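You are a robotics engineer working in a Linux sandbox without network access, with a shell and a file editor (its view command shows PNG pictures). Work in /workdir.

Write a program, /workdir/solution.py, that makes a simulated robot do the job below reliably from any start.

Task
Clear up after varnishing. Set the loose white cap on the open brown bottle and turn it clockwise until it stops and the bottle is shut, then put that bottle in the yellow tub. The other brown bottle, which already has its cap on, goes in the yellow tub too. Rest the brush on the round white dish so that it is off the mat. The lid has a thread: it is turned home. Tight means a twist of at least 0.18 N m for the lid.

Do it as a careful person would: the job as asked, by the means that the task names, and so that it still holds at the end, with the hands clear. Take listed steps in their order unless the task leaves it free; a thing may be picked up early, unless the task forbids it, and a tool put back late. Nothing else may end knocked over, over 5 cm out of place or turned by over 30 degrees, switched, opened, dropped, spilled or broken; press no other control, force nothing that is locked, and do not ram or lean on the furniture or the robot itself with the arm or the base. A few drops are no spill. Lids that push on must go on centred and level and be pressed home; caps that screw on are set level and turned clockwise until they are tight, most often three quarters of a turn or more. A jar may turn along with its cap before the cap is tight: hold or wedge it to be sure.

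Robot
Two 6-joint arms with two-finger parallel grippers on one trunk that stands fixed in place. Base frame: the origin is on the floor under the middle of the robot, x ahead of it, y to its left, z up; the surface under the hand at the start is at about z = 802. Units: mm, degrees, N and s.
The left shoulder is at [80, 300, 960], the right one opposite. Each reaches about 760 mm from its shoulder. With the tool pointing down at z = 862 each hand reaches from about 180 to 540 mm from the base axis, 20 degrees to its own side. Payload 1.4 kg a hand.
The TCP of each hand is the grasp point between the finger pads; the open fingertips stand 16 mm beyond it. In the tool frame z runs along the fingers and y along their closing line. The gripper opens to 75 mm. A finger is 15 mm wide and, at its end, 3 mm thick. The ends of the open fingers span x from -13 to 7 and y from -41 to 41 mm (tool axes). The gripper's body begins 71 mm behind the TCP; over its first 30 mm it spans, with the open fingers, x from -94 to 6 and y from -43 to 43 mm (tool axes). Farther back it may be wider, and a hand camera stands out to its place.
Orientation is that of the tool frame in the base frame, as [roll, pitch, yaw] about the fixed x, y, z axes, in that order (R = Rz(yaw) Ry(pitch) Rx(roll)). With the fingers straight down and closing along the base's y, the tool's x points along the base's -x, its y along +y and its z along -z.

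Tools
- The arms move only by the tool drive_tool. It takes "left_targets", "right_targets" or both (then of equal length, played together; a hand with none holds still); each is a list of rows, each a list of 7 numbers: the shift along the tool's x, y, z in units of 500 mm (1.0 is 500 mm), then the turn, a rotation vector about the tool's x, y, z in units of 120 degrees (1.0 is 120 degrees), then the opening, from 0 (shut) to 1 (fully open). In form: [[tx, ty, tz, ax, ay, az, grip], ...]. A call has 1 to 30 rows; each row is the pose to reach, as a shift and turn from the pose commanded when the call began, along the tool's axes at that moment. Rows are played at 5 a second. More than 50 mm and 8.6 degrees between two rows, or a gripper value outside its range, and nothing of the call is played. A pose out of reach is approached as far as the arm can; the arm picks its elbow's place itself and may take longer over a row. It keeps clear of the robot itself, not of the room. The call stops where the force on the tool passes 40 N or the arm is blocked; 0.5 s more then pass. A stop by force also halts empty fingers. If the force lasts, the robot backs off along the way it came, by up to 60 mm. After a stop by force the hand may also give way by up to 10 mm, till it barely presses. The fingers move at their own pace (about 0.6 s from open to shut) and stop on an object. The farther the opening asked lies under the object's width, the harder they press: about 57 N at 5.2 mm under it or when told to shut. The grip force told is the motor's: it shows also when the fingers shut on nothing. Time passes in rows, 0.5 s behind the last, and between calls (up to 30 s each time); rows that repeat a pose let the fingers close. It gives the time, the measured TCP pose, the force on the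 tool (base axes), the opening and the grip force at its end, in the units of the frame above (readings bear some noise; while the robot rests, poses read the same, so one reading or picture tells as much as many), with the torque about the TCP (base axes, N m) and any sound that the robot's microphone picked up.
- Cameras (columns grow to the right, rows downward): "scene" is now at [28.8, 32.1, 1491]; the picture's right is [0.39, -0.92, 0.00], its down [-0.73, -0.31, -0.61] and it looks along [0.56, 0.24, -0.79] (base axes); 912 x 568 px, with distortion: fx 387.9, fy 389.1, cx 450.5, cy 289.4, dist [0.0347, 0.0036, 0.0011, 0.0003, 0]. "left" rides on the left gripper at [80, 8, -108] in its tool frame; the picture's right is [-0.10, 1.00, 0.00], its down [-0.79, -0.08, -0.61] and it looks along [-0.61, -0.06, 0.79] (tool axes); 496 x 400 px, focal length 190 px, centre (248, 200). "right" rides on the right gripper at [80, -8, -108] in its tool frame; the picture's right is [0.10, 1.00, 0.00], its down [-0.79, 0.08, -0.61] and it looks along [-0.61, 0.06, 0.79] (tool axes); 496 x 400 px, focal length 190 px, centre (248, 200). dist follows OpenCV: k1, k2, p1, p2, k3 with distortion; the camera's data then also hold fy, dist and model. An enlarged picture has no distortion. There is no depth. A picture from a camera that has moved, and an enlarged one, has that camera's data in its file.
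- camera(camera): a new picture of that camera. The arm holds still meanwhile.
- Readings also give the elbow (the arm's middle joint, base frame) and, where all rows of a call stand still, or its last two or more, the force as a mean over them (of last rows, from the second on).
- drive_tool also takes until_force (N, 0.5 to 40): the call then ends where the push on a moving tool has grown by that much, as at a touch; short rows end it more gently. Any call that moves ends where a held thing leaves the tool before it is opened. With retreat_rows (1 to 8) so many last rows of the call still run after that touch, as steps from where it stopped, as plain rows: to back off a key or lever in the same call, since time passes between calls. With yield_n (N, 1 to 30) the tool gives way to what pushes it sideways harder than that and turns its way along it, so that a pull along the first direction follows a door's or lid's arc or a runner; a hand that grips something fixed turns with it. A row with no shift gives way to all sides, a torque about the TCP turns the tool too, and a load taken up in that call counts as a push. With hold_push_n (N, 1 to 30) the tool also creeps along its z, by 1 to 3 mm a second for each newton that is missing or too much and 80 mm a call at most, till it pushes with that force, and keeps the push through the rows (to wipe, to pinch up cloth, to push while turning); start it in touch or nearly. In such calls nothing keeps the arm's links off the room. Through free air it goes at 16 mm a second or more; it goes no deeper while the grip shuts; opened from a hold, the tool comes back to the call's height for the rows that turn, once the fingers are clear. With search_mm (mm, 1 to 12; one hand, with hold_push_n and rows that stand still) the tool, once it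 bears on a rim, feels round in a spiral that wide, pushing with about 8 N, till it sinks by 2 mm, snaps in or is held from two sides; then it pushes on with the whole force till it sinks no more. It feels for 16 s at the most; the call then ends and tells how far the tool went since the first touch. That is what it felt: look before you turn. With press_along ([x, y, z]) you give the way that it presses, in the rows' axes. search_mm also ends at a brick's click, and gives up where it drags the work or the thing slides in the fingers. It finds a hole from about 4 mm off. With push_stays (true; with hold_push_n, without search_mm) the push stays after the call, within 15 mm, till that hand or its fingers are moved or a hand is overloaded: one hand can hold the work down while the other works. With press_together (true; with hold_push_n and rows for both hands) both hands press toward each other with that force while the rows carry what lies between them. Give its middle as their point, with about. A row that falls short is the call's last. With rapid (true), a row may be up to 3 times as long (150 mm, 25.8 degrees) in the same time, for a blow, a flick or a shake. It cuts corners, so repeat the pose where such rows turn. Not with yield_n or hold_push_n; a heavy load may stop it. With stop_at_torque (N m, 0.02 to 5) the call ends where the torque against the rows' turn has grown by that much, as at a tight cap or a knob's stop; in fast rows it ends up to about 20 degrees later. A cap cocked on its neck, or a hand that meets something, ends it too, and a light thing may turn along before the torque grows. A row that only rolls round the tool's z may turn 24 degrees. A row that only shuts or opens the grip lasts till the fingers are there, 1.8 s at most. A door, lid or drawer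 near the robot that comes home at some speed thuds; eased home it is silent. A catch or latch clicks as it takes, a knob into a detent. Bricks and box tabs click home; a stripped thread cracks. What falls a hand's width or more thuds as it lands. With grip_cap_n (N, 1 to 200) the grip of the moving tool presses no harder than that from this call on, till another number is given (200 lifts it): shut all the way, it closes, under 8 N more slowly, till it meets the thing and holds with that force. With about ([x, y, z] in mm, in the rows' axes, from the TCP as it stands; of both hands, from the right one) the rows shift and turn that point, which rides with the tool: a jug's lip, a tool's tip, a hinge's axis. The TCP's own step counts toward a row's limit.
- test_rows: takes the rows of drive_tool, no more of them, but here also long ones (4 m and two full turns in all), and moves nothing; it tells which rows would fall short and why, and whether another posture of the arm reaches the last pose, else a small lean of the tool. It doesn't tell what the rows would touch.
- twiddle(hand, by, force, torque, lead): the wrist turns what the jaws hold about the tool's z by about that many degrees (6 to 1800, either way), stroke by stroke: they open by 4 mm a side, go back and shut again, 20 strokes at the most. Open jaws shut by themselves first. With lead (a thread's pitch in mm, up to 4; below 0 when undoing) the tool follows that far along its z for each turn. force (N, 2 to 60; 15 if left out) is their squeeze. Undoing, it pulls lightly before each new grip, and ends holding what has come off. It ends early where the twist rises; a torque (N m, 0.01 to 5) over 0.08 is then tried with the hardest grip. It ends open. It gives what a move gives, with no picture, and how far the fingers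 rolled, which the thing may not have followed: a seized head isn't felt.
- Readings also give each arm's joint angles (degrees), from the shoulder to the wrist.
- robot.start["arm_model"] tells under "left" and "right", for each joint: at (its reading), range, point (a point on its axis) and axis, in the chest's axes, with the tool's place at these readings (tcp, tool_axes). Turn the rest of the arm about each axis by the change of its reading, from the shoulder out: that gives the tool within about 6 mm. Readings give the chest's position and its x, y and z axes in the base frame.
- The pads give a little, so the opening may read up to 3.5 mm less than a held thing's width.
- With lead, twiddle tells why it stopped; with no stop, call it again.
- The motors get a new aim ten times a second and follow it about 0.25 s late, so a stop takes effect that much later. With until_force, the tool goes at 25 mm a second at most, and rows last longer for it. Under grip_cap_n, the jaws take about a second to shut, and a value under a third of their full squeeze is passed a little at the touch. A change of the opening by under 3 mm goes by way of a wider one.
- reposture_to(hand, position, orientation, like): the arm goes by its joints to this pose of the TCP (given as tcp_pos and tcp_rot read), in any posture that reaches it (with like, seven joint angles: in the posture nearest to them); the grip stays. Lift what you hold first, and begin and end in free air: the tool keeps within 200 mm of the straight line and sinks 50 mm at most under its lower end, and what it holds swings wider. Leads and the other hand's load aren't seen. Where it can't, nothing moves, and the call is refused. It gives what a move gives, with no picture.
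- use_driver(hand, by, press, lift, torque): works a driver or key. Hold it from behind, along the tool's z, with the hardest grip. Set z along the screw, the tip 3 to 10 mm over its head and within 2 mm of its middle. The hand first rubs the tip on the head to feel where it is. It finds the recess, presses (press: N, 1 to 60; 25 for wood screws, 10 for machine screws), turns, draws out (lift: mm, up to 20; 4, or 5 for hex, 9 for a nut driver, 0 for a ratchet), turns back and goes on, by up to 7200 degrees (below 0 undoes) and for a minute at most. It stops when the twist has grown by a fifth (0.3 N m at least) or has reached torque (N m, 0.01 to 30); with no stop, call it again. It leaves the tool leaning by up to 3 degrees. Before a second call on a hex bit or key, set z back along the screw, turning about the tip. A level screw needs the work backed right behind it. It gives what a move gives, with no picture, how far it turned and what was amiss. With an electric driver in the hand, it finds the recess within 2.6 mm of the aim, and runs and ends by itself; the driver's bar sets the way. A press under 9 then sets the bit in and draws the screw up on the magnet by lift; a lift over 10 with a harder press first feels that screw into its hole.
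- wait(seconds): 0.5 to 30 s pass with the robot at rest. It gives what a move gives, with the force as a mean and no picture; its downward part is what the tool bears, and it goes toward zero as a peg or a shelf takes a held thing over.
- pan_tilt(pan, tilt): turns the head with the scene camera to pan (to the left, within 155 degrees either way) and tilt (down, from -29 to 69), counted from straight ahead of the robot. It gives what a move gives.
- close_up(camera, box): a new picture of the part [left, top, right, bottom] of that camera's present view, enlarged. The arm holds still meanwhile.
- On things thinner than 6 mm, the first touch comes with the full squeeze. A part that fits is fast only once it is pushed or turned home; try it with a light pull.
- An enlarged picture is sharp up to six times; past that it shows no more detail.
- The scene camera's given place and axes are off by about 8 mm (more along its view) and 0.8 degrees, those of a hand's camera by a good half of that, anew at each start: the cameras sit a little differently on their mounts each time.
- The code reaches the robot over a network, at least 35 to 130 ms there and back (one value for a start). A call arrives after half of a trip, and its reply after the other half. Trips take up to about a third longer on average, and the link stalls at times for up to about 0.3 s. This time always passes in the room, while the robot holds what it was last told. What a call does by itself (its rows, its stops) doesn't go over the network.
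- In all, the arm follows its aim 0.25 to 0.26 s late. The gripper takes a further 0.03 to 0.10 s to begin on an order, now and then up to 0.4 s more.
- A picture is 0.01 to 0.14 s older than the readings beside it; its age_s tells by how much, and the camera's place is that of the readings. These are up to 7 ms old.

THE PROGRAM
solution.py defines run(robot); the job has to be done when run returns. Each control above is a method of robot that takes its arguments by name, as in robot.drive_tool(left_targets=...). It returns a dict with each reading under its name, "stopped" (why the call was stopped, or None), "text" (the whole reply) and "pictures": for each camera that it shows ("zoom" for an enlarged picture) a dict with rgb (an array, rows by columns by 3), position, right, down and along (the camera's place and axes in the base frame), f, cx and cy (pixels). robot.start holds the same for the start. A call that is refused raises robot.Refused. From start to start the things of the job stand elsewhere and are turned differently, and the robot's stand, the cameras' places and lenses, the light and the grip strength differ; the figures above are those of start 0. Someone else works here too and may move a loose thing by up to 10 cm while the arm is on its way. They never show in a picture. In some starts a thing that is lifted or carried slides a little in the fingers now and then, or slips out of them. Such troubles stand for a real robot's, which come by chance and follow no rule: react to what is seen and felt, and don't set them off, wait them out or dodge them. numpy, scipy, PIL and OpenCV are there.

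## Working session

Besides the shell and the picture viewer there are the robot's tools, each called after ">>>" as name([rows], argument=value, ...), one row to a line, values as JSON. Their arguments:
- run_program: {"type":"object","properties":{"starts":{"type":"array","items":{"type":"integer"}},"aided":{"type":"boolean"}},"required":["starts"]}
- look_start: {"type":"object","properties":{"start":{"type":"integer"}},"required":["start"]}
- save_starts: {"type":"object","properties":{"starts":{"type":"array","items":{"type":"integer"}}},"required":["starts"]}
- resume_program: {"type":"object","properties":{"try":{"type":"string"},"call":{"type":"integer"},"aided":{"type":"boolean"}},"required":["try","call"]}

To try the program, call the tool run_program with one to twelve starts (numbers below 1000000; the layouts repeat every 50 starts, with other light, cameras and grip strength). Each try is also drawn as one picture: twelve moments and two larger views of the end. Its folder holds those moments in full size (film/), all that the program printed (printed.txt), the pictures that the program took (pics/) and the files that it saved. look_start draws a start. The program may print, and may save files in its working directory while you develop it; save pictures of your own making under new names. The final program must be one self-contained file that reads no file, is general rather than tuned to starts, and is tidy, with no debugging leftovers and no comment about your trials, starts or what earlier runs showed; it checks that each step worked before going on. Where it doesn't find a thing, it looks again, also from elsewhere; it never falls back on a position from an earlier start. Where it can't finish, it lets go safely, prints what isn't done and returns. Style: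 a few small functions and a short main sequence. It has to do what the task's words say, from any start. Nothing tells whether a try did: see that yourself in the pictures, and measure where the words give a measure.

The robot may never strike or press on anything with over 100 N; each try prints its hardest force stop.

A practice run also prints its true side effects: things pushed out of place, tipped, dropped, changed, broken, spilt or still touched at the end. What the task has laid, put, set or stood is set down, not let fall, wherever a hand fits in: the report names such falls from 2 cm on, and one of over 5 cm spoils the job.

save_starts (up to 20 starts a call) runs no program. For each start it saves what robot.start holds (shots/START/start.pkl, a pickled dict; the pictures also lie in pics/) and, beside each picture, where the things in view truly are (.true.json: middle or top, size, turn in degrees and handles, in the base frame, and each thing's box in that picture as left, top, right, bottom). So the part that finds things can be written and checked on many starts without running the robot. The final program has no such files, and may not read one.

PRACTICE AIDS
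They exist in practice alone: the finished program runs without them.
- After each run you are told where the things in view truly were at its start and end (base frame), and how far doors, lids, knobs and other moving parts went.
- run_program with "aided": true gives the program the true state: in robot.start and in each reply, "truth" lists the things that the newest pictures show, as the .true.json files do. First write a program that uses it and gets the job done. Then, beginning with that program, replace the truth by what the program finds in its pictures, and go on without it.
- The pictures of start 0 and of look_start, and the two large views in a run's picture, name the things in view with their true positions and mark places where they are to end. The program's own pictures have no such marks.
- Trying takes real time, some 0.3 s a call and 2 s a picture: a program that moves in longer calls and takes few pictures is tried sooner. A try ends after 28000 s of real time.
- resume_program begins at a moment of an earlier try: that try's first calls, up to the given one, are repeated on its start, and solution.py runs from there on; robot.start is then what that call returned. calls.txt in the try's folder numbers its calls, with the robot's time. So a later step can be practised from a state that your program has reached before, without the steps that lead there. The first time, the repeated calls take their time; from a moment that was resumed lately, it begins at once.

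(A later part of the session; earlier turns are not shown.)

>>> run_program(starts=[5,0,1,3,14,20,24,39], aided=true)

```text
start 5: the program crashed; ended at 275 s after 163 calls; force stops 0; side effects: varnish is still touched; picture: runs/017_start5/film.png
truly, at the start (base frame, mm): varnish bottle middle [326.0, -129.0, 839.0], turned -63.0 degrees; yellow parts tub middle [523.0, 69.0, 829.0], turned -88.0 degrees; varnish bottle middle [352.0, 30.0, 835.0], turned -90.0 degrees; glue brush middle [376.0, 226.0, 808.0], turned -137.0 degrees; glue dish middle [576.0, 272.0, 816.0], turned -140.0 degrees; lid middle [472.0, -210.0, 807.0], turned -90.0 degrees; long spacer block middle [570.0, -486.0, 825.0], turned -90.0 degrees; lid middle [352.0, 30.0, 867.0], turned -90.0 degrees; taped riser block middle [602.0, 612.0, 881.0], turned -90.0 degrees; short stop block middle [585.0, 688.0, 980.0], turned -110.0 degrees
truly, at the end (base frame, mm): varnish bottle middle [358.0, -220.0, 921.0], turned -64.0 degrees; yellow parts tub middle [523.0, 69.0, 829.0], turned -88.0 degrees; varnish bottle middle [352.0, 30.0, 835.0], turned -90.0 degrees; glue brush middle [376.0, 226.0, 808.0], turned -137.0 degrees; glue dish middle [576.0, 272.0, 816.0], turned -140.0 degrees; lid middle [358.0, -221.0, 957.0], turned 59.0 degrees; long spacer block middle [570.0, -486.0, 825.0], turned -90.0 degrees
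ist_torque: [-0.03, 0.01, 0.0]
left_finger_gap: 37.7
left_gripper_force: 53.7
left_joint angles: [52.2, 40.4, 0.0, 109.0, -50.9, 65.8, -0.7]
left_elbow: [176.8, 146.8, 1161.8]
right_tcp_pos: [378.6, -217.2, 974.5]
right_tcp_rot: [-179.3, 0.1, -164.7]
right_wrist_force: [-0.2, 0.2, 0.5]
right_wrist_torque: [0.0, -0.05, 0.02]
right_finger_gap: 0.2
right_gripper_force: 41.6
right_joint angles: [15.0, 22.4, 0.0, 78.9, 78.7, 90.7, -0.4]
right_elbow: [180.4, -269.9, 1202.6]
right joints allow a turn about the tool's z of: [120.0, -120.0]
chest position: [0.1, -0.0, 960.0]
chest axes: [[1.0, 0.0, 0.0], [0.0, 1.0, 0.0], [0.0, 0.0, 1.0]]
head pan, tilt: [0.0, 56.1]
stopped in row 4 (right hand): the held thing left the tool; the commanded pose is now the measured one
Traceback (most recent call last):
  File "solution.py", line 1240, in run
    shut_bottle(cell)
    ~~~~~~~~~~~^^^^^^
  File "solution.py", line 1202, in shut_bottle
    tighten(cell, arm)
    ~~~~~~~^^^^^^^^^^^
  File "solution.py", line 1181, in tighten
    cell.tight = twist(arm)
                 ~~~~~^^^^^
  File "solution.py", line 1294, in twist
    arm.go(holding(bottle @ turn('z', -angle), held))
    ~~~~~~^^^^^^^^^^^^^^^^^^^^^^^^^^^^^^^^^^^^^^^^^^^
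  File "solution.py", line 519, in go
    self.play(aims, step)
    ~~~~~~~~~^^^^^^^^^^^^
  File "solution.py", line 508, in play
    self.send([chain(self.base, aim)[-1] for aim in np.transpose([np.interp(marks, way, a) for a in aims.T])])
    ~~~~~~~~~^^^^^^^^^^^^^^^^^^^^^^^^^^^^^^^^^^^^^^^^^^^^^^^^^^^^^^^^^^^^^^^^^^^^^^^^^^^^^^^^^^^^^^^^^^^^^^^^^
  File "solution.py", line 496, in send
    raise Trouble(f'the {self.name} arm was stopped: {stopped}')
<run_path>.Trouble: the right arm was stopped: stopped in row 4 (right hand): the held thing left the tool; the commanded pose is now the measured one

During handling of the above exception, another exception occurred:

Traceback (most recent call last):
  File "solution.py", line 1246, in run
    let_go(cell)
    ~~~~~~^^^^^^
  File "solution.py", line 1219, in let_go
    set_aside(cell, arm)
    ~~~~~~~~~^^^^^^^^^^^
  File "solution.py", line 1052, in set_aside
    raise Trouble(f'there is no free place for the {name}')
<run_path>.Trouble: there is no free place for the capped bottle

start 0: the program ran to its end; ended at 595 s after 399 calls; force stops 0; side effects: none; picture: runs/017_start0/film.png
truly, at the start (base frame, mm): varnish bottle middle [390.0, 131.0, 839.0], turned 77.0 degrees; yellow parts tub middle [634.0, 196.0, 829.0], turned 53.0 degrees; varnish bottle middle [410.0, 244.0, 835.0], turned -90.0 degrees; glue brush middle [384.0, 379.0, 808.0], turned 50.0 degrees; glue dish middle [592.0, 465.0, 816.0], turned 127.0 degrees; lid middle [410.0, 244.0, 867.0], turned -90.0 degrees; lid middle [530.0, 4.0, 807.0], turned -90.0 degrees; taped riser block middle [602.0, 662.0, 881.0], turned -90.0 degrees
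truly, at the end (base frame, mm): varnish bottle middle [622.0, 162.0, 843.0], turned 116.0 degrees; yellow parts tub middle [634.0, 196.0, 829.0], turned 53.0 degrees; varnish bottle middle [635.0, 229.0, 839.0], turned -142.0 degrees; glue brush middle [580.0, 454.0, 835.0], turned 43.0 degrees; glue dish middle [592.0, 465.0, 816.0], turned 127.0 degrees; long spacer block middle [570.0, -436.0, 825.0], turned -90.0 degrees
_joint angles: [0.6, -11.2, 0.0, 114.9, 79.5, 92.9, 2.8]
right_elbow: [28.4, -297.5, 1218.8]
left joints allow a turn about the tool's z of: [180.0, -70.0]
chest position: [0.1, 0.0, 960.0]
chest axes: [[1.0, 0.0, 0.0], [0.0, 1.0, 0.0], [0.0, 0.0, 1.0]]
head pan, tilt: [0.1, 55.9]
      scene tub credit 0.2 score 0.89 z 5.7 [643.4  198.45]
   stock tub moved 0.1
      scene dish credit 0.2 score 1.12 z -2.9 [599.84 467.43]
   stock dish moved 0.0
      scene other bottle credit 0.2 score 0.68 z -1.5 [640.87 230.87]
      scene other bottle credit 0 score 0.45 z 1.0 [646.47 232.37]
      scene other bottle credit 0 score 0.31 z -1.9 [452.89 322.17]
   stock other bottle moved 0.0
      scene brush credit 0 score 0.73 z 2.8 [468.23 339.05]
      scene brush credit 0 score 0.14 z -0.2 [ 579.09 -419.82]
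      scene brush credit 0 score 0.00 z 0.0 [676.07 235.61]
   stock brush moved 93.5
      scene capped bottle credit 0.2 score 0.72 z -4.4 [628.27 164.  ]
      scene capped bottle credit 0 score 0.47 z -3.7 [633.81 164.93]
   stock capped bottle moved 0.0
   unseen []
STATE stock4 after call 369
      left brush credit 0.2 score 0.90 z -0.4 [466.39 342.79]
   left sees brush at [466.04 342.   800.9 ] was [467.95 338.84 800.98]
   settled 0 [-1.13 -0.6   0.82 -0.27 -0.34]
at brush   t564.0 pose [415.57 298.13 819.83  40.97  29.66] lag [-0.13  0.72  0.63 -1.01 -0.26 -0.38] F [-0.1 -0.2  2.4] M [ 0.02  0.04 -0.01] gap 45.6  
lifted     t568.8 pose [413.7  298.19 915.18  40.97  29.62] lag [ 0.09 -0.72 -0.43 -0.08  0.06 -0.08] F [ 0.4  0.9 -3.5] M [-0.02 -0.04 -0.05] gap 22.0  
      left dish credit 0.2 score 1.05 z -1.7 [595.62 473.23]
   left sees dish at [595.59 473.   800.92] was [599.54 467.14 800.96]
   settled 6 [-0.12 -0.48 -0.45 -0.17 -0.15]
set        t583.9 pose [535.89 413.48 847.87  44.44  28.8 ] lag [ 0.07  0.99  0.4  -0.14 -0.01  0.02] F [-5.  -0.6  0.8] M [ 0.04 -0.13 -0.01] gap 22.0  
      scene tub credit 0.2 score 0.87 z 5.6 [643.37 198.38]
   stock tub moved 0.0
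      scene dish credit 0.2 score 0.77 z -3.6 [599.83 467.39]
   stock dish moved 7.0
      scene other bottle credit 0.2 score 0.65 z -1.4 [640.93 230.96]
      scene other bottle credit 0 score 0.50 z 1.0 [646.48 232.4 ]
   stock other bottle moved 0.0
      scene brush credit 0.2 score 0.98 z 12.4 [586.32 455.85]
   stock brush moved 8.5
      scene capped bottle credit 0.2 score 0.69 z -4.5 [628.18 163.89]
   stock capped bottle moved 0.0
   unseen []
STATE stock5 after call 399

start 1: the program crashed; ended at 349 s after 215 calls; force stops 0; side effects: varnish is still touched; varnish/cap is still touched; picture: runs/017_start1/film.png
truly, at the start (base frame, mm): varnish bottle middle [527.0, -55.0, 839.0], turned 125.0 degrees; yellow parts tub middle [789.0, 136.0, 829.0], turned -114.0 degrees; varnish bottle middle [550.0, 30.0, 835.0], turned -90.0 degrees; glue brush middle [476.0, 218.0, 808.0], turned 56.0 degrees; glue dish middle [681.0, 307.0, 816.0], turned 152.0 degrees; long spacer block middle [620.0, -486.0, 825.0], turned -90.0 degrees; lid middle [670.0, -210.0, 807.0], turned -90.0 degrees; lid middle [550.0, 30.0, 867.0], turned -90.0 degrees; taped riser block middle [652.0, 612.0, 881.0], turned -90.0 degrees
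truly, at the end (base frame, mm): varnish bottle middle [361.0, -215.0, 916.0], turned 135.0 degrees; yellow parts tub middle [789.0, 136.0, 829.0], turned -114.0 degrees; varnish bottle middle [550.0, 30.0, 835.0], turned -90.0 degrees; glue brush middle [476.0, 218.0, 808.0], turned 56.0 degrees; glue dish middle [681.0, 307.0, 816.0], turned 152.0 degrees; lid middle [361.0, -216.0, 952.0], turned 90.0 degrees; lid middle [550.0, 30.0, 867.0], turned -90.0 degrees; long spacer block middle [620.0, -486.0, 825.0], turned -90.0 degrees
75 -0.16  0.28] 0.5625
   settled 6 [-0.06  0.4   0.71  0.03  0.08]
   peck 3.4 [ 3.81 -0.43  0.17]
   aim: bottle [ 1.98 -2.31  0.03] cap [-5.45 -0.26 -0.24] 0.875
   settled 3 [-0.11  0.29  0.13 -0.03  0.06]
   peck -3.4 [-3.33  1.07 -4.2 ]
pressed    t246.3 pose [537.23 -57.72 888.67  75.    43.73] lag [-0.16  1.31  2.1   1.69  1.83  0.15] F [2.6 0.8 4.7] M [ 0.01 -0.03 -0.01] gap 24.0  
turned     t256.8 pose [534.55 -52.98 887.66 -14.44  43.91] lag [ 0.21  2.65  1.04  3.51 -1.35  0.77] F [-2.6 -2.3  5.8] M [-0.02 -0.06  0.07] gap 24.0  
hanging    t262.2 pose [535.62 -54.66 981.64 -14.68  43.9 ] lag [ 0.07  0.37 -1.04  0.69  0.2   0.01] F [-3.8 -2.9 -2.3] M [ 0.06 -0.04 -0.04] gap 24.0  
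STATE hanging after call 166
   settled 1 [-0.37 -0.09 -1.48 -0.03 -0.43]
   settled 0 [-0.62  0.2   0.11  0.02  0.01]
helper     t285.1 pose [ 374.81 -205.31  915.8   -74.98   85.01] lag [-0.14  0.76 -0.55  0.35 -0.05 -0.44] F [-3.   5.1  2.8] M [-0.06 -0.05 -0.02] gap 75.0  
STATE both after call 176
   settled 4 [-0.63 -0.7   0.34  0.13 -0.16]
21:0.05 45:0.06 69:0.07 92:0.11 112:0.12 130:0.07    settled 11 [ 0.86 -1.03  1.33  0.03 -0.07]
21:0.08 43:0.09 65:0.37 69:0.41 Traceback (most recent call last):
  File "<frozen runpy>", line 203, in _run_module_as_main
  File "<frozen runpy>", line 88, in _run_code
  File "solution.py", line 1240, in run
    shut_bottle(cell)
    ~~~~~~~~~~~^^^^^^
  File "solution.py", line 1202, in shut_bottle
    tighten(cell, arm)
    ~~~~~~~^^^^^^^^^^^
  File "solution.py", line 1186, in tighten
    _, held, _, _ = plan_grip(cell, 'capped bottle', [arm], [(0, frame)])
                    ~~~~~~~~~^^^^^^^^^^^^^^^^^^^^^^^^^^^^^^^^^^^^^^^^^^^^
  File "solution.py", line 934, in plan_grip
    plans.append((cost + best_goal(cell, arm, name, held, width, home)[0], arm, held, width, start))
                         ~~~~~~~~~^^^^^^^^^^^^^^^^^^^^^^^^^^^^^^^^^^^^
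  File "solution.py", line 922, in best_goal
    return best_place(cell, arm, held, home_places(cell, name), width + 14, [name, HOMES[name]], moves)
                                       ~~~~~~~~~~~^^^^^^^^^^^^
  File "solution.py", line 900, in home_places
    return turned(tub_places(cell, name))
                  ~~~~~~~~~~^^^^^^^^^^^^
  File "solution.py", line 883, in tub_places
    tub, places = cell.things['tub'], []
                  ~~~~~~~~~~~^^^^^^^
KeyError: 'tub'

start 3: the program ran to its end; ended at 387 s after 219 calls; force stops 0; side effects: none; picture: runs/017_start3/film.png
truly, at the start (base frame, mm): varnish bottle middle [485.0, -122.0, 839.0], turned 95.0 degrees; yellow parts tub middle [703.0, 24.0, 829.0], turned -68.0 degrees; varnish bottle middle [491.0, -20.0, 835.0], turned -90.0 degrees; glue brush middle [503.0, 110.0, 808.0], turned 120.0 degrees; glue dish middle [714.0, 217.0, 816.0], turned -67.0 degrees; lid middle [611.0, -260.0, 807.0], turned -90.0 degrees; lid middle [491.0, -20.0, 867.0], turned -90.0 degrees; taped riser block middle [752.0, 562.0, 881.0], turned -90.0 degrees
truly, at the end (base frame, mm): varnish bottle middle [703.0, -13.0, 843.0], turned 119.0 degrees; yellow parts tub middle [703.0, 24.0, 829.0], turned -68.0 degrees; varnish bottle middle [702.0, 59.0, 839.0], turned -82.0 degrees; glue brush middle [723.0, 215.0, 836.0], turned 180.0 degrees; glue dish middle [714.0, 217.0, 816.0], turned -67.0 degrees
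8 pose [483.78 -10.33 871.85 -29.96  64.79] lag [ 0.08  0.54  0.45 -0.45  0.02 -0.09] F [-0.5 -1.8  2.1] M [0.03 0.08 0.03] gap 49.8  
lifted     t312.8 pose [483.79  -9.15 963.9  -29.88  64.02] lag [-0.03 -1.18 -0.42  0.07  0.03 -0.08] F [ 0.  -0.6 -3.2] M [-0.05 -0.06 -0.02] gap 24.2  
      scene tub credit 0.2 score 1.01 z 0.7 [701.56  31.45]
   scene sees tub at [700.93  32.23 801.02] was [700.94  32.26 801.02]
   settled 1 [-0.78 -1.   -0.15 -0.03 -0.1 ]
set        t324.5 pose [692.69  69.59 873.37 -22.3   64.17] lag [ 0.1   1.07  0.27  1.08  0.16 -0.06] F [-1.2  0.6  1.5] M [0.03 0.09 0.  ] gap 24.2  
      scene tub credit 0.2 score 0.88 z 0.9 [701.91  31.71]
   stock tub moved 1.0
      scene dish credit 0.2 score 1.14 z -3.6 [710.4  225.39]
   stock dish moved 0.0
      scene other bottle credit 0.2 score 0.75 z 1.1 [698.16  67.4 ]
   stock other bottle moved 1.7
      scene brush credit 0.2 score 1.09 z 1.1 [500.85 114.66]
   stock brush moved 0.1
      scene capped bottle credit 0.2 score 0.77 z -8.1 [700.68  -4.99]
   stock capped bottle moved 0.6
   unseen []
STATE stock2 after call 190
      left brush credit 0.2 score 0.84 z -7.5 [499.25 113.68]
   left sees brush at [501.66 110.22 801.02] was [500.64 114.64 800.97]
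   settled 0 [-0.33  0.3  -0.19 -0.19 -0.48]
at brush   t354.0 pose [488.34 132.98 817.85 -60.15  43.52] lag [-0.14  0.57  0.73 -1.03  0.2  -0.67] F [-0.2  0.4  2.2] M [ 0.03  0.01 -0.05] gap 62.4  
lifted     t358.1 pose [485.58 132.91 911.38 -60.05  43.21] lag [ 0.03 -0.93 -0.62  0.07  0.03 -0.03] F [-0.3  0.6 -2.9] M [-0.02 -0.06 -0.03] gap 37.2  
      left dish credit 0 score 0.40 z 1.2 [752.71 229.12]
      scene dish credit 0.2 score 0.88 z -4.5 [710.42 225.24]
   scene sees dish at [710.02 225.18 800.95] was [710.11 225.21 800.96]
   settled 1 [-0.9  -1.03 -0.25 -0.06 -0.38]
set        t370.5 pose [697.83 224.33 843.16  -0.28  42.94] lag [-0.01  0.92  0.01  1.39 -0.01 -0.03] F [-8.9  0.6  0.9] M [-0.03 -0.12  0.  ] gap 37.2  
      scene tub credit 0.2 score 0.82 z 0.7 [701.7   31.56]
   stock tub moved 0.4
      scene dish credit 0.2 score 0.82 z -3.6 [710.25 225.39]
   stock dish moved 0.1
      scene other bottle credit 0.2 score 0.76 z 1.7 [698.55  67.44]
   stock other bottle moved 0.1
      scene brush credit 0.2 score 0.75 z -15.7 [719.84 222.28]
   stock brush moved 3.3
      scene capped bottle credit 0.2 score 0.77 z -8.0 [700.76  -5.05]
   stock capped bottle moved 0.3
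   unseen []
STATE stock3 after call 219

start 14: the program crashed; ended at 6 s after 3 calls; force stops 0; side effects: none; picture: runs/017_start14/film.png
truly, at the start (base frame, mm): varnish bottle middle [471.0, -218.0, 839.0], turned 118.0 degrees; yellow parts tub middle [725.0, -19.0, 829.0], turned -91.0 degrees; varnish bottle middle [460.0, 0.0, 835.0], turned -90.0 degrees; glue brush middle [389.0, 169.0, 808.0], turned 171.0 degrees; glue dish middle [573.0, 347.0, 816.0], turned 164.0 degrees; lid middle [460.0, 0.0, 867.0], turned -90.0 degrees; long spacer block middle [620.0, -336.0, 825.0], turned -90.0 degrees; lid middle [580.0, -240.0, 807.0], turned -90.0 degrees
truly, at the end (base frame, mm): varnish bottle middle [471.0, -218.0, 839.0], turned 118.0 degrees; yellow parts tub middle [725.0, -19.0, 829.0], turned -91.0 degrees; varnish bottle middle [460.0, 0.0, 835.0], turned -90.0 degrees; glue brush middle [389.0, 169.0, 808.0], turned 171.0 degrees; glue dish middle [573.0, 347.0, 816.0], turned 164.0 degrees; lid middle [460.0, 0.0, 867.0], turned -90.0 degrees; lid middle [580.0, -240.0, 807.0], turned -90.0 degrees; long spacer block middle [620.0, -336.0, 825.0], turned -90.0 degrees
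Traceback (most recent call last):
  File "solution.py", line 1231, in run
    get_ready(cell)
    ~~~~~~~~~^^^^^^
  File "solution.py", line 740, in get_ready
    park(arm)
    ~~~~^^^^^
  File "solution.py", line 712, in park
    arm.go(arm.unpolar((170, swing, 980, heading, 0)), arm.unpolar(parked))
    ~~~~~~^^^^^^^^^^^^^^^^^^^^^^^^^^^^^^^^^^^^^^^^^^^^^^^^^^^^^^^^^^^^^^^^^
  File "solution.py", line 519, in go
    self.play(aims, step)
    ~~~~~~~~~^^^^^^^^^^^^
  File "solution.py", line 508, in play
    self.send([chain(self.base, aim)[-1] for aim in np.transpose([np.interp(marks, way, a) for a in aims.T])])
    ~~~~~~~~~^^^^^^^^^^^^^^^^^^^^^^^^^^^^^^^^^^^^^^^^^^^^^^^^^^^^^^^^^^^^^^^^^^^^^^^^^^^^^^^^^^^^^^^^^^^^^^^^^
  File "solution.py", line 496, in send
    raise Trouble(f'the {self.name} arm was stopped: {stopped}')
<run_path>.Trouble: the right arm was stopped: stopped in row 13 (right hand): the arm was blocked; the commanded pose is now the measured one

start 20: the program ran to its end; ended at 538 s after 354 calls; force stops 0; side effects: none; picture: runs/017_start20/film.png
truly, at the start (base frame, mm): varnish bottle middle [476.0, -404.0, 839.0], turned -83.0 degrees; yellow parts tub middle [698.0, -150.0, 829.0], turned 113.0 degrees; varnish bottle middle [460.0, -127.0, 835.0], turned -90.0 degrees; glue brush middle [446.0, 26.0, 808.0], turned -61.0 degrees; glue dish middle [561.0, 209.0, 816.0], turned -14.0 degrees; taped riser block middle [652.0, 562.0, 881.0], turned -90.0 degrees; long spacer block middle [620.0, -536.0, 825.0], turned -90.0 degrees; short stop block middle [635.0, 638.0, 980.0], turned -110.0 degrees; lid middle [580.0, -367.0, 807.0], turned -90.0 degrees; lid middle [460.0, -127.0, 867.0], turned -90.0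 degrees
truly, at the end (base frame, mm): varnish bottle middle [668.0, -124.0, 843.0], turned 8.0 degrees; yellow parts tub middle [698.0, -150.0, 829.0], turned 113.0 degrees; varnish bottle middle [696.0, -183.0, 839.0], turned -52.0 degrees; glue brush middle [548.0, 213.0, 835.0], turned -15.0 degrees; glue dish middle [561.0, 209.0, 816.0], turned -14.0 degrees
 pose [ 706.74 -185.75  875.17   23.49   63.94] lag [-0.08  1.03  0.69  0.87  0.    0.02] F [-6.1  0.4  2.5] M [-0.01  0.01 -0.02] gap 24.3  
      scene tub credit 0.2 score 0.80 z -0.1 [ 716.1  -148.07]
   stock tub moved 0.2
      scene dish credit 0.2 score 1.11 z -2.9 [577.03 211.27]
   stock dish moved 0.0
      scene other bottle credit 0.2 score 0.68 z 1.6 [ 712.02 -179.85]
   stock other bottle moved 3.4
      scene brush credit 0.2 score 1.00 z 5.2 [461.86  27.75]
   stock brush moved 0.5
      scene capped bottle credit 0.2 score 0.74 z -5.4 [ 683.74 -121.84]
      scene capped bottle credit 0 score 0.53 z -4.8 [ 689.48 -122.36]
      scene capped bottle credit 0 score 0.54 z -4.9 [ 689.54 -122.38]
   stock capped bottle moved 0.1
   unseen []
STATE stock3 after call 321
      left brush credit 0.2 score 0.48 z 5.7 [461.56  23.65]
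      left brush credit 0 score 0.38 z -2.5 [493.49 -27.86]
      left brush credit 0 score 0.00 z 0.0 [ 266.2  -209.17]
      scene brush credit 0.2 score 1.06 z 3.9 [461.18  28.63]
   scene sees brush at [461.33  28.17 800.92] was [461.5   28.28 800.94]
   settled 0 [ 0.08 -0.2   0.76  0.06 -0.25]
at brush   t508.3 pose [468.62  14.61 819.38 -61.6   36.75] lag [-0.14  0.61  0.74 -0.79  0.36  0.05] F [ 0.5 -0.1  2.2] M [ 0.07  0.02 -0.02] gap 61.6  
lifted     t512.4 pose [467.41  14.76 913.09 -61.84  36.86] lag [-0.3  -0.82 -0.63  0.28 -0.32 -0.02] F [-0.7 -0.2 -2.3] M [-0.06 -0.02 -0.03] gap 37.0  
      left dish credit 0.2 score 0.73 z -0.6 [576.82 213.34]
      left dish credit 0 score 0.65 z 4.1 [837.44 113.53]
   left sees dish at [576.75 213.37 800.96] was [576.8  211.31 800.98]
   settled 1 [-0.08 -0.16  0.52 -0.03  0.  ]
set        t523.8 pose [575.38 213.8  845.78 -14.99  35.95] lag [-0.07  0.78  0.26  0.38 -0.13 -0.04] F [-1.8 -0.3  1.5] M [0.05 0.01 0.08] gap 37.0  
      scene tub credit 0.2 score 0.85 z 0.2 [ 715.97 -148.1 ]
   stock tub moved 0.1
      scene dish credit 0.2 score 0.70 z -3.0 [577.04 211.35]
   stock dish moved 2.1
      scene other bottle credit 0.2 score 0.69 z 1.7 [ 711.92 -179.83]
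   stock other bottle moved 0.0
      scene brush credit 0.2 score 0.93 z -1.0 [562.74 214.83]
   stock brush moved 3.9
      scene capped bottle credit 0.2 score 0.73 z -5.4 [ 683.75 -121.84]
      scene capped bottle credit 0 score 0.52 z -4.5 [ 689.43 -122.39]
      scene capped bottle credit 0 score 0.55 z -4.8 [ 689.46 -122.38]
   stock capped bottle moved 0.0
   unseen []
STATE stock4 after call 354

start 24: the program crashed; ended at 229 s after 135 calls; force stops 0; side effects: varnish is still touched; varnish/cap is still touched; picture: runs/017_start24/film.png
truly, at the start (base frame, mm): varnish bottle middle [397.0, -290.0, 839.0], turned -151.0 degrees; yellow parts tub middle [637.0, -196.0, 829.0], turned -79.0 degrees; varnish bottle middle [410.0, -140.0, 835.0], turned -90.0 degrees; glue brush middle [349.0, 68.0, 808.0], turned -121.0 degrees; glue dish middle [520.0, 90.0, 816.0], turned -90.0 degrees; lid middle [410.0, -140.0, 867.0], turned -90.0 degrees; long spacer block middle [570.0, -486.0, 825.0], turned -90.0 degrees; taped riser block middle [602.0, 612.0, 881.0], turned -90.0 degrees; short stop block middle [585.0, 688.0, 980.0], turned -110.0 degrees
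truly, at the end (base frame, mm): varnish bottle middle [374.0, -220.0, 910.0], turned -114.0 degrees; yellow parts tub middle [637.0, -196.0, 829.0], turned -79.0 degrees; varnish bottle middle [410.0, -140.0, 835.0], turned -90.0 degrees; glue brush middle [349.0, 68.0, 808.0], turned -121.0 degrees; glue dish middle [520.0, 90.0, 816.0], turned -90.0 degrees; lid middle [375.0, -223.0, 947.0], turned 161.0 degrees; lid middle [410.0, -140.0, 867.0], turned -90.0 degrees; long spacer block middle [570.0, -486.0, 825.0], turned -90.0 degrees
4  3.8  1. ] M [-0.05 -0.01 -0.04] gap 75.0  
STATE both after call 111
   settled 2 [0.24 0.03 0.99 0.06 0.03]
21:0.05 45:0.09 67:0.06 90:0.06 114:0.08 130:0.10    settled 3 [0.3  0.47 1.17 0.06 0.13]
Trouble: the fingers missed the capped bottle
   at call 134 clock: 229.1
left_tcp_pos: [360.7, -213.4, 917.2]
left_tcp_rot: [177.1, 85.3, 100.5]
left_wrist_force: [-0.9, 0.1, 0.4]
left_mean force: [-0.5, 0.88, 0.59]
left_wrist_torque: [0.13, 0.08, 0.01]
left_finger_gap: 38.6
left_gripper_force: 50.6
left_joint angles: [53.5, 40.5, 0.0, 108.6, -54.0, 67.1, -2.2]
left_elbow: [174.0, 143.5, 1159.4]
right_tcp_pos: [366.7, -223.4, 968.7]
right_tcp_rot: [177.6, -1.4, -107.3]
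right_wrist_force: [1.1, 0.9, 1.8]
right_mean force: [0.84, 0.32, 2.01]
right_wrist_torque: [0.06, 0.05, -0.02]
right_finger_gap: 0.0
right_gripper_force: 39.2
right_joint angles: [20.2, 17.8, 0.0, 86.8, 78.2, 89.7, -52.5]
right_elbow: [153.1, -263.7, 1211.1]
right joints allow a turn about the tool's z of: [180.0, -60.0]
chest position: [-0.0, 0.0, 960.1]
chest axes: [[1.0, 0.0, 0.0], [0.0, 1.0, 0.0], [0.0, 0.0, 1.0]]
head pan, tilt: [-0.1, 55.9]
Traceback (most recent call last):
  File "solution.py", line 1240, in run
    shut_bottle(cell)
    ~~~~~~~~~~~^^^^^^
  File "solution.py", line 1202, in shut_bottle
    tighten(cell, arm)
    ~~~~~~~^^^^^^^^^^^
  File "solution.py", line 1180, in tighten
    take_cap(cell, arm, helper, bearing(frame[:, 0]) + 60, TURNING_HOLD)
    ~~~~~~~~^^^^^^^^^^^^^^^^^^^^^^^^^^^^^^^^^^^^^^^^^^^^^^^^^^^^^^^^^^^^
  File "solution.py", line 1146, in take_cap
    close_on(cell, arm, 'capped bottle', bottle(), 26)
    ~~~~~~~~^^^^^^^^^^^^^^^^^^^^^^^^^^^^^^^^^^^^^^^^^^
  File "solution.py", line 991, in close_on
    raise Trouble(f'the fingers missed the {name}')
<run_path>.Trouble: the fingers missed the capped bottle

During handling of the above exception, another exception occurred:

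Traceback (most recent call last):
  File "solution.py", line 1246, in run
    let_go(cell)
    ~~~~~~^^^^^^
  File "solution.py", line 1219, in let_go
    set_aside(cell, arm)
    ~~~~~~~~~^^^^^^^^^^^
  File "solution.py", line 1052, in set_aside
    raise Trouble(f'there is no free place for the {name}')
<run_path>.Trouble: there is no free place for the capped bottle

start 39: the program crashed; ended at 240 s after 134 calls; force stops 0; side effects: varnish is still touched; picture: runs/017_start39/film.png
truly, at the start (base frame, mm): varnish bottle middle [587.0, -280.0, 839.0], turned -90.0 degrees; yellow parts tub middle [799.0, -123.0, 829.0], turned -24.0 degrees; varnish bottle middle [527.0, -120.0, 835.0], turned -90.0 degrees; glue brush middle [434.0, 32.0, 808.0], turned 158.0 degrees; glue dish middle [616.0, 236.0, 816.0], turned -127.0 degrees; lid middle [527.0, -120.0, 867.0], turned -90.0 degrees; lid middle [647.0, -360.0, 807.0], turned -90.0 degrees; taped riser block middle [552.0, 462.0, 881.0], turned -90.0 degrees; short stop block middle [535.0, 538.0, 980.0], turned -110.0 degrees; long spacer block middle [520.0, -636.0, 825.0], turned -90.0 degrees
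truly, at the end (base frame, mm): varnish bottle middle [371.0, -208.0, 913.0], turned -47.0 degrees; yellow parts tub middle [799.0, -123.0, 829.0], turned -24.0 degrees; varnish bottle middle [527.0, -120.0, 835.0], turned -90.0 degrees; glue brush middle [434.0, 32.0, 808.0], turned 158.0 degrees; glue dish middle [616.0, 236.0, 816.0], turned -127.0 degrees; lid middle [372.0, -212.0, 951.0], turned -125.0 degrees; lid middle [527.0, -120.0, 867.0], turned -90.0 degrees
0.0]
chest position: [0.3, 0.1, 960.2]
chest axes: [[1.0, 0.0, 0.0], [0.0, 1.0, 0.0], [0.0, 0.0, 1.0]]
head pan, tilt: [-0.1, 56.1]
stopped in row 7 (right hand): the held thing left the tool; the commanded pose is now the measured one
Traceback (most recent call last):
  File "solution.py", line 1240, in run
    shut_bottle(cell)
    ~~~~~~~~~~~^^^^^^
  File "solution.py", line 1202, in shut_bottle
    tighten(cell, arm)
    ~~~~~~~^^^^^^^^^^^
  File "solution.py", line 1181, in tighten
    cell.tight = twist(arm)
                 ~~~~~^^^^^
  File "solution.py", line 1285, in twist
    tight = _twist(arm)
  File "solution.py", line 1155, in twist
    arm.go(holding(shift(0, 0, -angle / 120) @ bottle @ turn('z', -angle), held), step=60)
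    ~~~~~~^^^^^^^^^^^^^^^^^^^^^^^^^^^^^^^^^^^^^^^^^^^^^^^^^^^^^^^^^^^^^^^^^^^^^^^^^^^^^^^^
  File "solution.py", line 519, in go
    self.play(aims, step)
    ~~~~~~~~~^^^^^^^^^^^^
  File "solution.py", line 508, in play
    self.send([chain(self.base, aim)[-1] for aim in np.transpose([np.interp(marks, way, a) for a in aims.T])])
    ~~~~~~~~~^^^^^^^^^^^^^^^^^^^^^^^^^^^^^^^^^^^^^^^^^^^^^^^^^^^^^^^^^^^^^^^^^^^^^^^^^^^^^^^^^^^^^^^^^^^^^^^^^
  File "solution.py", line 496, in send
    raise Trouble(f'the {self.name} arm was stopped: {stopped}')
<run_path>.Trouble: the right arm was stopped: stopped in row 7 (right hand): the held thing left the tool; the commanded pose is now the measured one

During handling of the above exception, another exception occurred:

Traceback (most recent call last):
  File "solution.py", line 1246, in run
    let_go(cell)
    ~~~~~~^^^^^^
  File "solution.py", line 1219, in let_go
    set_aside(cell, arm)
    ~~~~~~~~~^^^^^^^^^^^
  File "solution.py", line 1050, in set_aside
    _, goal = best_goal(cell, arm, name, held, arm.read('finger_gap'), False)
              ~~~~~~~~~^^^^^^^^^^^^^^^^^^^^^^^^^^^^^^^^^^^^^^^^^^^^^^^^^^^^^^
  File "solution.py", line 920, in best_goal
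    return best_place(cell, arm, held, free_places(cell, name), width + 20, [name])
                                       ~~~~~~~~~~~^^^^^^^^^^^^
  File "solution.py", line 905, in free_places
    arm = nearest_arm(cell, cell.things[HOMES[name]])
                            ~~~~~~~~~~~^^^^^^^^^^^^^
KeyError: 'tub'
```

```bash
cd /workdir; ls -l --time-style=full-iso runs/017_*/solution.py runs/017_*/printed.txt | awk '{print $7,$9}' | cut -c1-8,19-80 | sort; for n in 5 24 39; do echo "=== $n"; grep -v -E '^(left_|right_|chest|head|left j|right j|  File|    [a-z~^]|Trace|During|$)' runs/017_start$n/printed.txt | grep -v -E 'credit|stock' | cut -c1-200 | head -60; done
```

```text
19:49:29 runs/017_start39/solution.py
19:49:30 runs/017_start14/solution.py
19:49:30 runs/017_start20/solution.py
19:49:33 runs/017_start3/solution.py
19:49:38 runs/017_start14/printed.txt
19:50:05 runs/017_start0/solution.py
19:50:05 runs/017_start1/solution.py
19:50:10 runs/017_start24/solution.py
19:50:11 runs/017_start5/solution.py
19:58:20 runs/017_start39/printed.txt
19:59:09 runs/017_start24/printed.txt
20:01:29 runs/017_start5/printed.txt
20:03:15 runs/017_start1/printed.txt
20:04:44 runs/017_start3/printed.txt
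20:10:19 runs/017_start20/printed.txt
20:12:08 runs/017_start0/printed.txt
=== 5
   no fingertips
   no fingertips
   no fingertips
learned left 5
learned left 2
learned left 5
learned left 2
[-0.28  0.63 -1.59 -1.81  0.13  1.06  0.21 -0.11 -0.08 -9.72 -0.88  7.78 -0.35 -0.05  0.05]
learned right 5
learned right 5
learned right 6
learned right 2
[-0.22  0.17 -0.62 -1.21 -0.45  0.21  0.13 -0.04  0.11  4.61  2.17  4.15 -0.   -0.22  0.01]
   unseen []
   right sees cap at [ 479.32 -208.2   800.99] was [ 479.99 -207.78  800.99]
   settled 0 [-0.91  0.55  0.92  0.07 -0.07]
at cap     t101.7 pose [ 478.29 -207.68  819.29   15.07    9.93] lag [ 0.14  0.83  0.26 -0.41 -0.03  0.05] F [-0.5  0.1  1.2] M [-0.04  0.04  0.04] gap 50.0  
lifted     t105.7 pose [ 478.31 -208.69  914.97   15.07    9.81] lag [ 0.17 -0.78 -0.67  0.48  0.1   0.1 ] F [ 0.7 -1.  -2.3] M [-0.02 -0.04  0.02] gap 24.1  
   right sees open bottle at [ 332.91 -122.83  800.89] was [ 335.27 -126.69  801.01]
STATE over after call 62
   aim: bottle [-0.26 -0.71 -0.03] cap [-1.24 -0.   -0.04] 0.6666666666666666
   settled 11 [-0.73 -0.59 -0.47  0.13 -0.11]
   peck 0 [-1.95 -0.02  0.56]
   aim: bottle [ 0.4   0.02 -0.02] cap [ 0.65 -0.06 -0.01] 0.7083333333333334
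   settled 0 [ 0.3  -0.31 -0.66 -0.07 -0.11]
   peck 0 [-1.41 -0.69  0.33]
   aim: bottle [ 0.87 -0.69 -0.08] cap [-0.15 -0.12 -0.02] 0.75
   settled 2 [ 0.32  0.36 -0.2  -0.   -0.01]
   peck 1.8 [1.61 0.49 0.72]
   aim: bottle [-0.1  -0.56 -0.03] cap [-0.42  0.23 -0.03] 0.6458333333333334
   settled 0 [-0.14  0.35  0.    0.01 -0.21]
   peck -1.8 [-2.03  1.56 -3.03]
pressed    t148.0 pose [ 331.07 -127.27  892.02   74.81    9.53] lag [-0.16  0.49  1.5  -0.92 -0.65 -0.23] F [1.7 1.6 5.3] M [ 0.    0.   -0.06] gap 24.1  
turned     t158.4 pose [ 329.85 -127.58  891.08  -14.81    9.47] lag [-0.17  0.62  1.1  -0.19  0.66  0.51] F [0.1 0.7 4.5] M [0.06 0.   0.04] gap 24.1  
hanging    t162.7 pose [ 330.   -127.12  988.47  -14.68    9.36] lag [ 0.14 -0.17 -0.53  0.47  0.13  0.14] F [-2.1 -1.5 -2.1] M [0.01 0.03 0.03] gap 24.1  
STATE hanging after call 101
   settled 0 [ 0.43 -0.27  1.32 -0.32 -0.19]
   settled 0 [-1.14  0.77  0.26 -0.27  0.32]
helper     t184.1 pose [ 374.81 -205.17  918.35  -75.27   85.32] lag [-0.27  0.7  -0.78  0.97 -0.49  0.12] F [-2.7  6.1  2.3] M [-0.05 -0.08 -0.04] gap 74.9  
STATE both after call 110
   settled 1 [-0.61  0.25  1.1  -0.15  0.06]
21:0.36 25:0.07 48:0.06 72:0.06 96:0.08 118:0.05 130:0.08    settled 1 [0.16 0.04 1.06 0.05 0.16]
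21:0.49 25:0.12 45:0.07 68:0.27 77:0.39 81:0.40 STRIP TEST
   settled 7 [0.73 0.25 1.02 0.16 0.21]
st5        t256.2 pose [ 374.52 -215.24  973.69   66.84   -0.45] lag [-0.26  0.58 -0.31 -0.55  0.1   2.18] F [-3.7 -1.   0. ] M [ 0.08 -0.14  0.4 ] gap 24.1  
       [-0.01  0.21 -0.31] [('varnish bottle', -61.0, [366.0, -216.0, 922.0]), ('lid', 62.0, [366.0, -217.0, 958.0])]
st10       t257.9 pose [ 372.86 -215.33  973.46   63.71   -1.12] lag [-0.56  0.44 -0.29 -1.58 -0.3   3.76] F [-4.1 -0.6  0.7] M [-0.01 -0.21  0.69] gap 24.1  
       [ 0.09  0.3  -0.56] [('varnish bottle', -62.0, [363.0, -217.0, 922.0]), ('lid', 60.0, [364.0, -218.0, 958.0])]
st15       t259.7 pose [ 370.71 -215.64  973.28   59.79   -1.49] lag [-0.69  0.57 -0.57 -1.92 -0.14  4.71] F [-3.6 -1.8 -0.2] M [-0.01 -0.08  0.79] gap 24.4  
       [ 0.02  0.24 -0.62] [('varnish bottle', -63.0, [361.0, -218.0, 922.0]), ('lid', 59.0, [361.0, -218.0, 958.0])]
st20       t261.6 pose [ 370.25 -215.77  973.56   56.     -1.37] lag [-0.69  0.81 -0.81 -1.89  0.2   5.92] F [-6.3 -2.2 -0.5] M [ 0.2  -0.17  1.07] gap 24.4  
       [-0.2   0.38 -0.77] [('varnish bottle', -64.0, [360.0, -218.0, 922.0]), ('lid', 58.0, [360.0, -219.0, 958.0])]
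st25       t263.6 pose [ 370.28 -215.5   974.55   51.1    -1.34] lag [-0.74  0.87 -0.66 -1.96  0.29  5.99] F [-4.3 -2.  -0.2] M [0.09 0.09 0.81] gap 24.0  
       [-0.15  0.11 -0.66] [('varnish bottle', -65.0, [359.0, -218.0, 923.0]), ('lid', 57.0, [359.0, -219.0, 959.0])]
st30       t265.7 pose [ 371.91 -214.86  973.93   44.82   -1.33] lag [-0.71  0.56 -0.36 -1.68  0.15  4.72] F [-5.4 -1.9  0.3] M [ 0.06 -0.08  0.79] gap 24.3  
       [-0.02  0.25 -0.71] [('varnish bottle', -65.0, [360.0, -218.0, 923.0]), ('lid', 57.0, [360.0, -219.0, 959.0])]
st35       t267.6 pose [ 372.45 -215.22  973.54   38.43   -1.22] lag [-0.57  0.63 -0.5  -1.3   0.    3.47] F [-9.  -3.   0.2] M [ 0.08 -0.09  0.61] gap 24.1  
       [-0.12  0.11 -0.58] [('varnish bottle', -65.0, [359.0, -219.0, 922.0]), ('lid', 58.0, [359.0, -219.0, 958.0])]
st40       t269.2 pose [ 373.19 -215.47  973.73   33.93   -1.23] lag [-0.5   0.48 -0.26 -1.39  0.17  4.05] F [-4.2 -1.7  0.1] M [-0.07 -0.07  0.59] gap 24.0  
       [ 0.05  0.22 -0.57] [('varnish bottle', -65.0, [359.0, -219.0, 922.0]), ('lid', 57.0, [359.0, -220.0, 958.0])]
=== 24
learned left 3
learned left 5
learned left 4
learned left 4
[-0.15  0.7  -0.66  2.21 -0.67 -0.13  0.02 -0.04  0.11 -4.42 -0.52  9.   -0.62  0.2   0.11]
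learned right 5
learned right 3
learned right 4
learned right 2
[ 1.22 -0.97 -0.   -2.28 -0.04 -1.17  0.53 -0.01  0.14 -4.98  3.23  5.07  0.19  0.14  0.35]
   unseen []
   right sees cap at [ 541.15 -370.76  801.  ] was [ 540.56 -370.61  801.  ]
   settled 0 [-0.26  0.51  0.45 -0.03  0.02]
at cap     t96.8 pose [ 539.03 -370.25  819.2    -0.03   20.02] lag [ 0.05  0.77  0.24 -0.24 -0.05 -0.2 ] F [ 2.2 -0.3  4.8] M [ 0.01  0.05 -0.01] gap 50.2  
lifted     t100.8 pose [ 539.64 -371.18  914.44   -0.17   19.81] lag [-0.2  -0.99 -0.34  0.2  -0.28  0.03] F [ 1.5  0.8 -1.9] M [-0.03 -0.01  0.02] gap 24.7  
   right sees open bottle at [ 405.05 -279.85  800.96] was [ 406.3  -284.38  800.98]
STATE over after call 59
   aim: bottle [-0.29 -0.53 -0.09] cap [-1.46  0.29 -0.03] 0.7916666666666666
   settled 0 [-0.55  0.29 -0.4   0.08 -0.16]
   peck 0 [ 2.1  -2.12 -0.49]
   aim: bottle [ 0.71 -1.14  0.  ] cap [ 0.53  0.1  -0.  ] 0.875
   settled 0 [-0.12  0.14 -0.01 -0.15 -0.06]
   peck 0 [ 1.54 -1.05 -0.67]
   aim: bottle [ 0.13  0.17 -0.11] cap [-0.39  0.26 -0.02] 0.9375
   settled 0 [-0.6   0.29 -0.25  0.28 -0.26]
   peck 1.8 [ 0.66  0.79 -0.92]
   aim: bottle [ 0.2   0.01 -0.19] cap [ 0.09 -0.03 -0.01] 0.875
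   settled 1 [-0.11  0.27 -0.37  0.29 -0.07]
   peck -1.8 [ 0.82 -0.52 -0.19]
   aim: bottle [ 0.27  0.96 -0.14] cap [0.43 0.32 0.  ] 0.9375
   settled 11 [-0.37  0.62 -0.82  0.02 -0.05]
   peck 0.9 [ 0.01  1.6  -4.24]
pressed    t147.0 pose [ 403.05 -281.22  890.08   44.78   19.87] lag [-0.16  0.85  1.2   0.32  0.2  -0.18] F [2.5 0.5 4.6] M [ 0.04 -0.04  0.03] gap 24.7  
turned     t157.4 pose [ 402.85 -279.24  889.48  -44.47   20.03] lag [ 0.13  1.83  0.74  0.83 -0.4   0.91] F [-2.  -1.2  6.9] M [-0.01 -0.1   0.06] gap 24.7  
hanging    t162.0 pose [ 401.77 -281.06  985.32  -44.77   20.14] lag [-0.11 -0.32 -1.01  0.68 -0.14  0.07] F [-1.1  1.1 -2.3] M [-0.04 -0.05 -0.05] gap 24.7  
STATE hanging after call 102
   settled 0 [-0.05 -1.02 -0.23 -0.33 -0.18]
   settled 0 [-0.97  0.77  0.08 -0.13  0.12]
helper     t185.1 pose [ 374.23 -205.41  916.19  -75.13   85.12] lag [-0.24  0.76 -0.71  0.62 -0.32  0.32] F [-2.4  3.8  1. ] M [-0.05 -0.01 -0.04] gap 75.0  
STATE both after call 111
   settled 2 [0.24 0.03 0.99 0.06 0.03]
21:0.05 45:0.09 67:0.06 90:0.06 114:0.08 130:0.10    settled 3 [0.3  0.47 1.17 0.06 0.13]
Trouble: the fingers missed the capped bottle
   at call 134 clock: 229.1
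<run_path>.Trouble: the fingers missed the capped bottle
<run_path>.Trouble: there is no free place for the capped bottle
=== 39
learned left 3
learned left 3
learned left 3
learned left 4
[-0.81 -1.   -0.73 -3.28 -0.78  1.3   0.69 -0.07  0.34 -2.91 -1.43  2.07  0.14  0.42  0.22]
learned right 4
learned right 3
learned right 1
learned right 3
[-0.89  0.72 -1.58  0.81  0.5  -1.11  0.15 -0.12  0.24 -7.85 -1.22  7.73 -0.21  0.22 -0.08]
   unseen ['tub']
   right sees cap at [ 647.85 -372.66  801.  ] was [ 658.71 -374.21  801.  ]
   settled 1 [-0.08 -0.51  0.37 -0.06  0.14]
at cap     t147.0 pose [ 642.03 -374.71  817.9    14.94   44.14] lag [-0.09  0.99 -0.48  0.29  0.16 -0.01] F [0.1 0.3 1. ] M [0.   0.11 0.08] gap 49.9  
lifted     t151.0 pose [ 642.47 -374.75  911.22   14.99   43.54] lag [ 0.02 -1.29 -0.08  0.11  0.13  0.03] F [-0.7  0.3 -2.5] M [-0.04 -0.01 -0.02] gap 24.3  
   right sees open bottle at [ 591.07 -285.69  801.29] was [ 591.31 -287.55  800.96]
STATE over after call 86
   aim: bottle [-0.11 -0.45 -0.13] cap [4.73 0.23 0.2 ] 0.6875
   settled 0 [ 0.22  0.02 -0.64 -0.14 -0.27]
   peck 0 [ 0.9  -0.76 -2.04]
   aim: bottle [ 0.94 -1.86 -0.2 ] cap [-0.2  -0.56  0.08] 0.5625
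   settled 0 [-0.2   0.04 -0.66 -0.04 -0.37]
   peck 0 [ 2.13 -0.54 -1.97]
   aim: bottle [ 0.28  0.33 -0.02] cap [0.43 0.58 0.07] 0.625
   settled 4 [ 0.05  0.02 -0.12 -0.11  0.03]
   peck 1.8 [ 0.64  1.54 -6.33]
pressed    t179.0 pose [ 583.06 -295.65  886.6    44.77   43.78] lag [-0.11  1.4   1.99  2.48  1.6  -0.1 ] F [ 4.7 -0.5  6.7] M [-0.03  0.11  0.01] gap 24.3  
turned     t189.4 pose [ 580.84 -284.25  885.64  -45.54   44.35] lag [ 0.53  2.67  0.98  2.79 -2.69  0.63] F [-2.8 -1.8  6.4] M [-0.05 -0.05  0.02] gap 24.3  
hanging    t194.9 pose [ 580.58 -288.64  983.6   -46.08   44.76] lag [-0.15  0.68 -0.96  0.65 -0.04 -0.  ] F [-5.7 -1.5 -1.7] M [ 0.03 -0.04 -0.02] gap 24.3  
STATE hanging after call 110
   settled 2 [-0.91 -0.48 -0.38 -0.19 -0.13]
   settled 1 [ 0.35  0.11  1.5  -0.17  0.12]
helper     t220.2 pose [ 375.54 -205.63  918.17  -75.17   85.12] lag [ 0.02  0.12 -0.37 -0.09 -0.28  0.06] F [-1.3  1.4  1.1] M [ 0.    0.03 -0.01] gap 75.2  
STATE both after call 122
   settled 4 [ 0.26  0.12  1.57  0.12 -0.03]
21:0.08 Trouble: the right arm was stopped: stopped in row 7 (right hand): the held thing left the tool; the commanded pose is now the measured one
   at call 133 clock: 239.4
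stopped in row 7 (right hand): the held thing left the tool; the commanded pose is now the measured one
                 ~~~~~^^^^^
<run_path>.Trouble: the right arm was stopped: stopped in row 7 (right hand): the held thing left the tool; the commanded pose is now the measured one
    _, goal = best_goal(cell, arm, name, held, arm.read('finger_gap'), False)
              ~~~~~~~~~^^^^^^^^^^^^^^^^^^^^^^^^^^^^^^^^^^^^^^^^^^^^^^^^^^^^^^
                                       ~~~~~~~~~~~^^^^^^^^^^^^
                            ~~~~~~~~~~~^^^^^^^^^^^^^
KeyError: 'tub'
```

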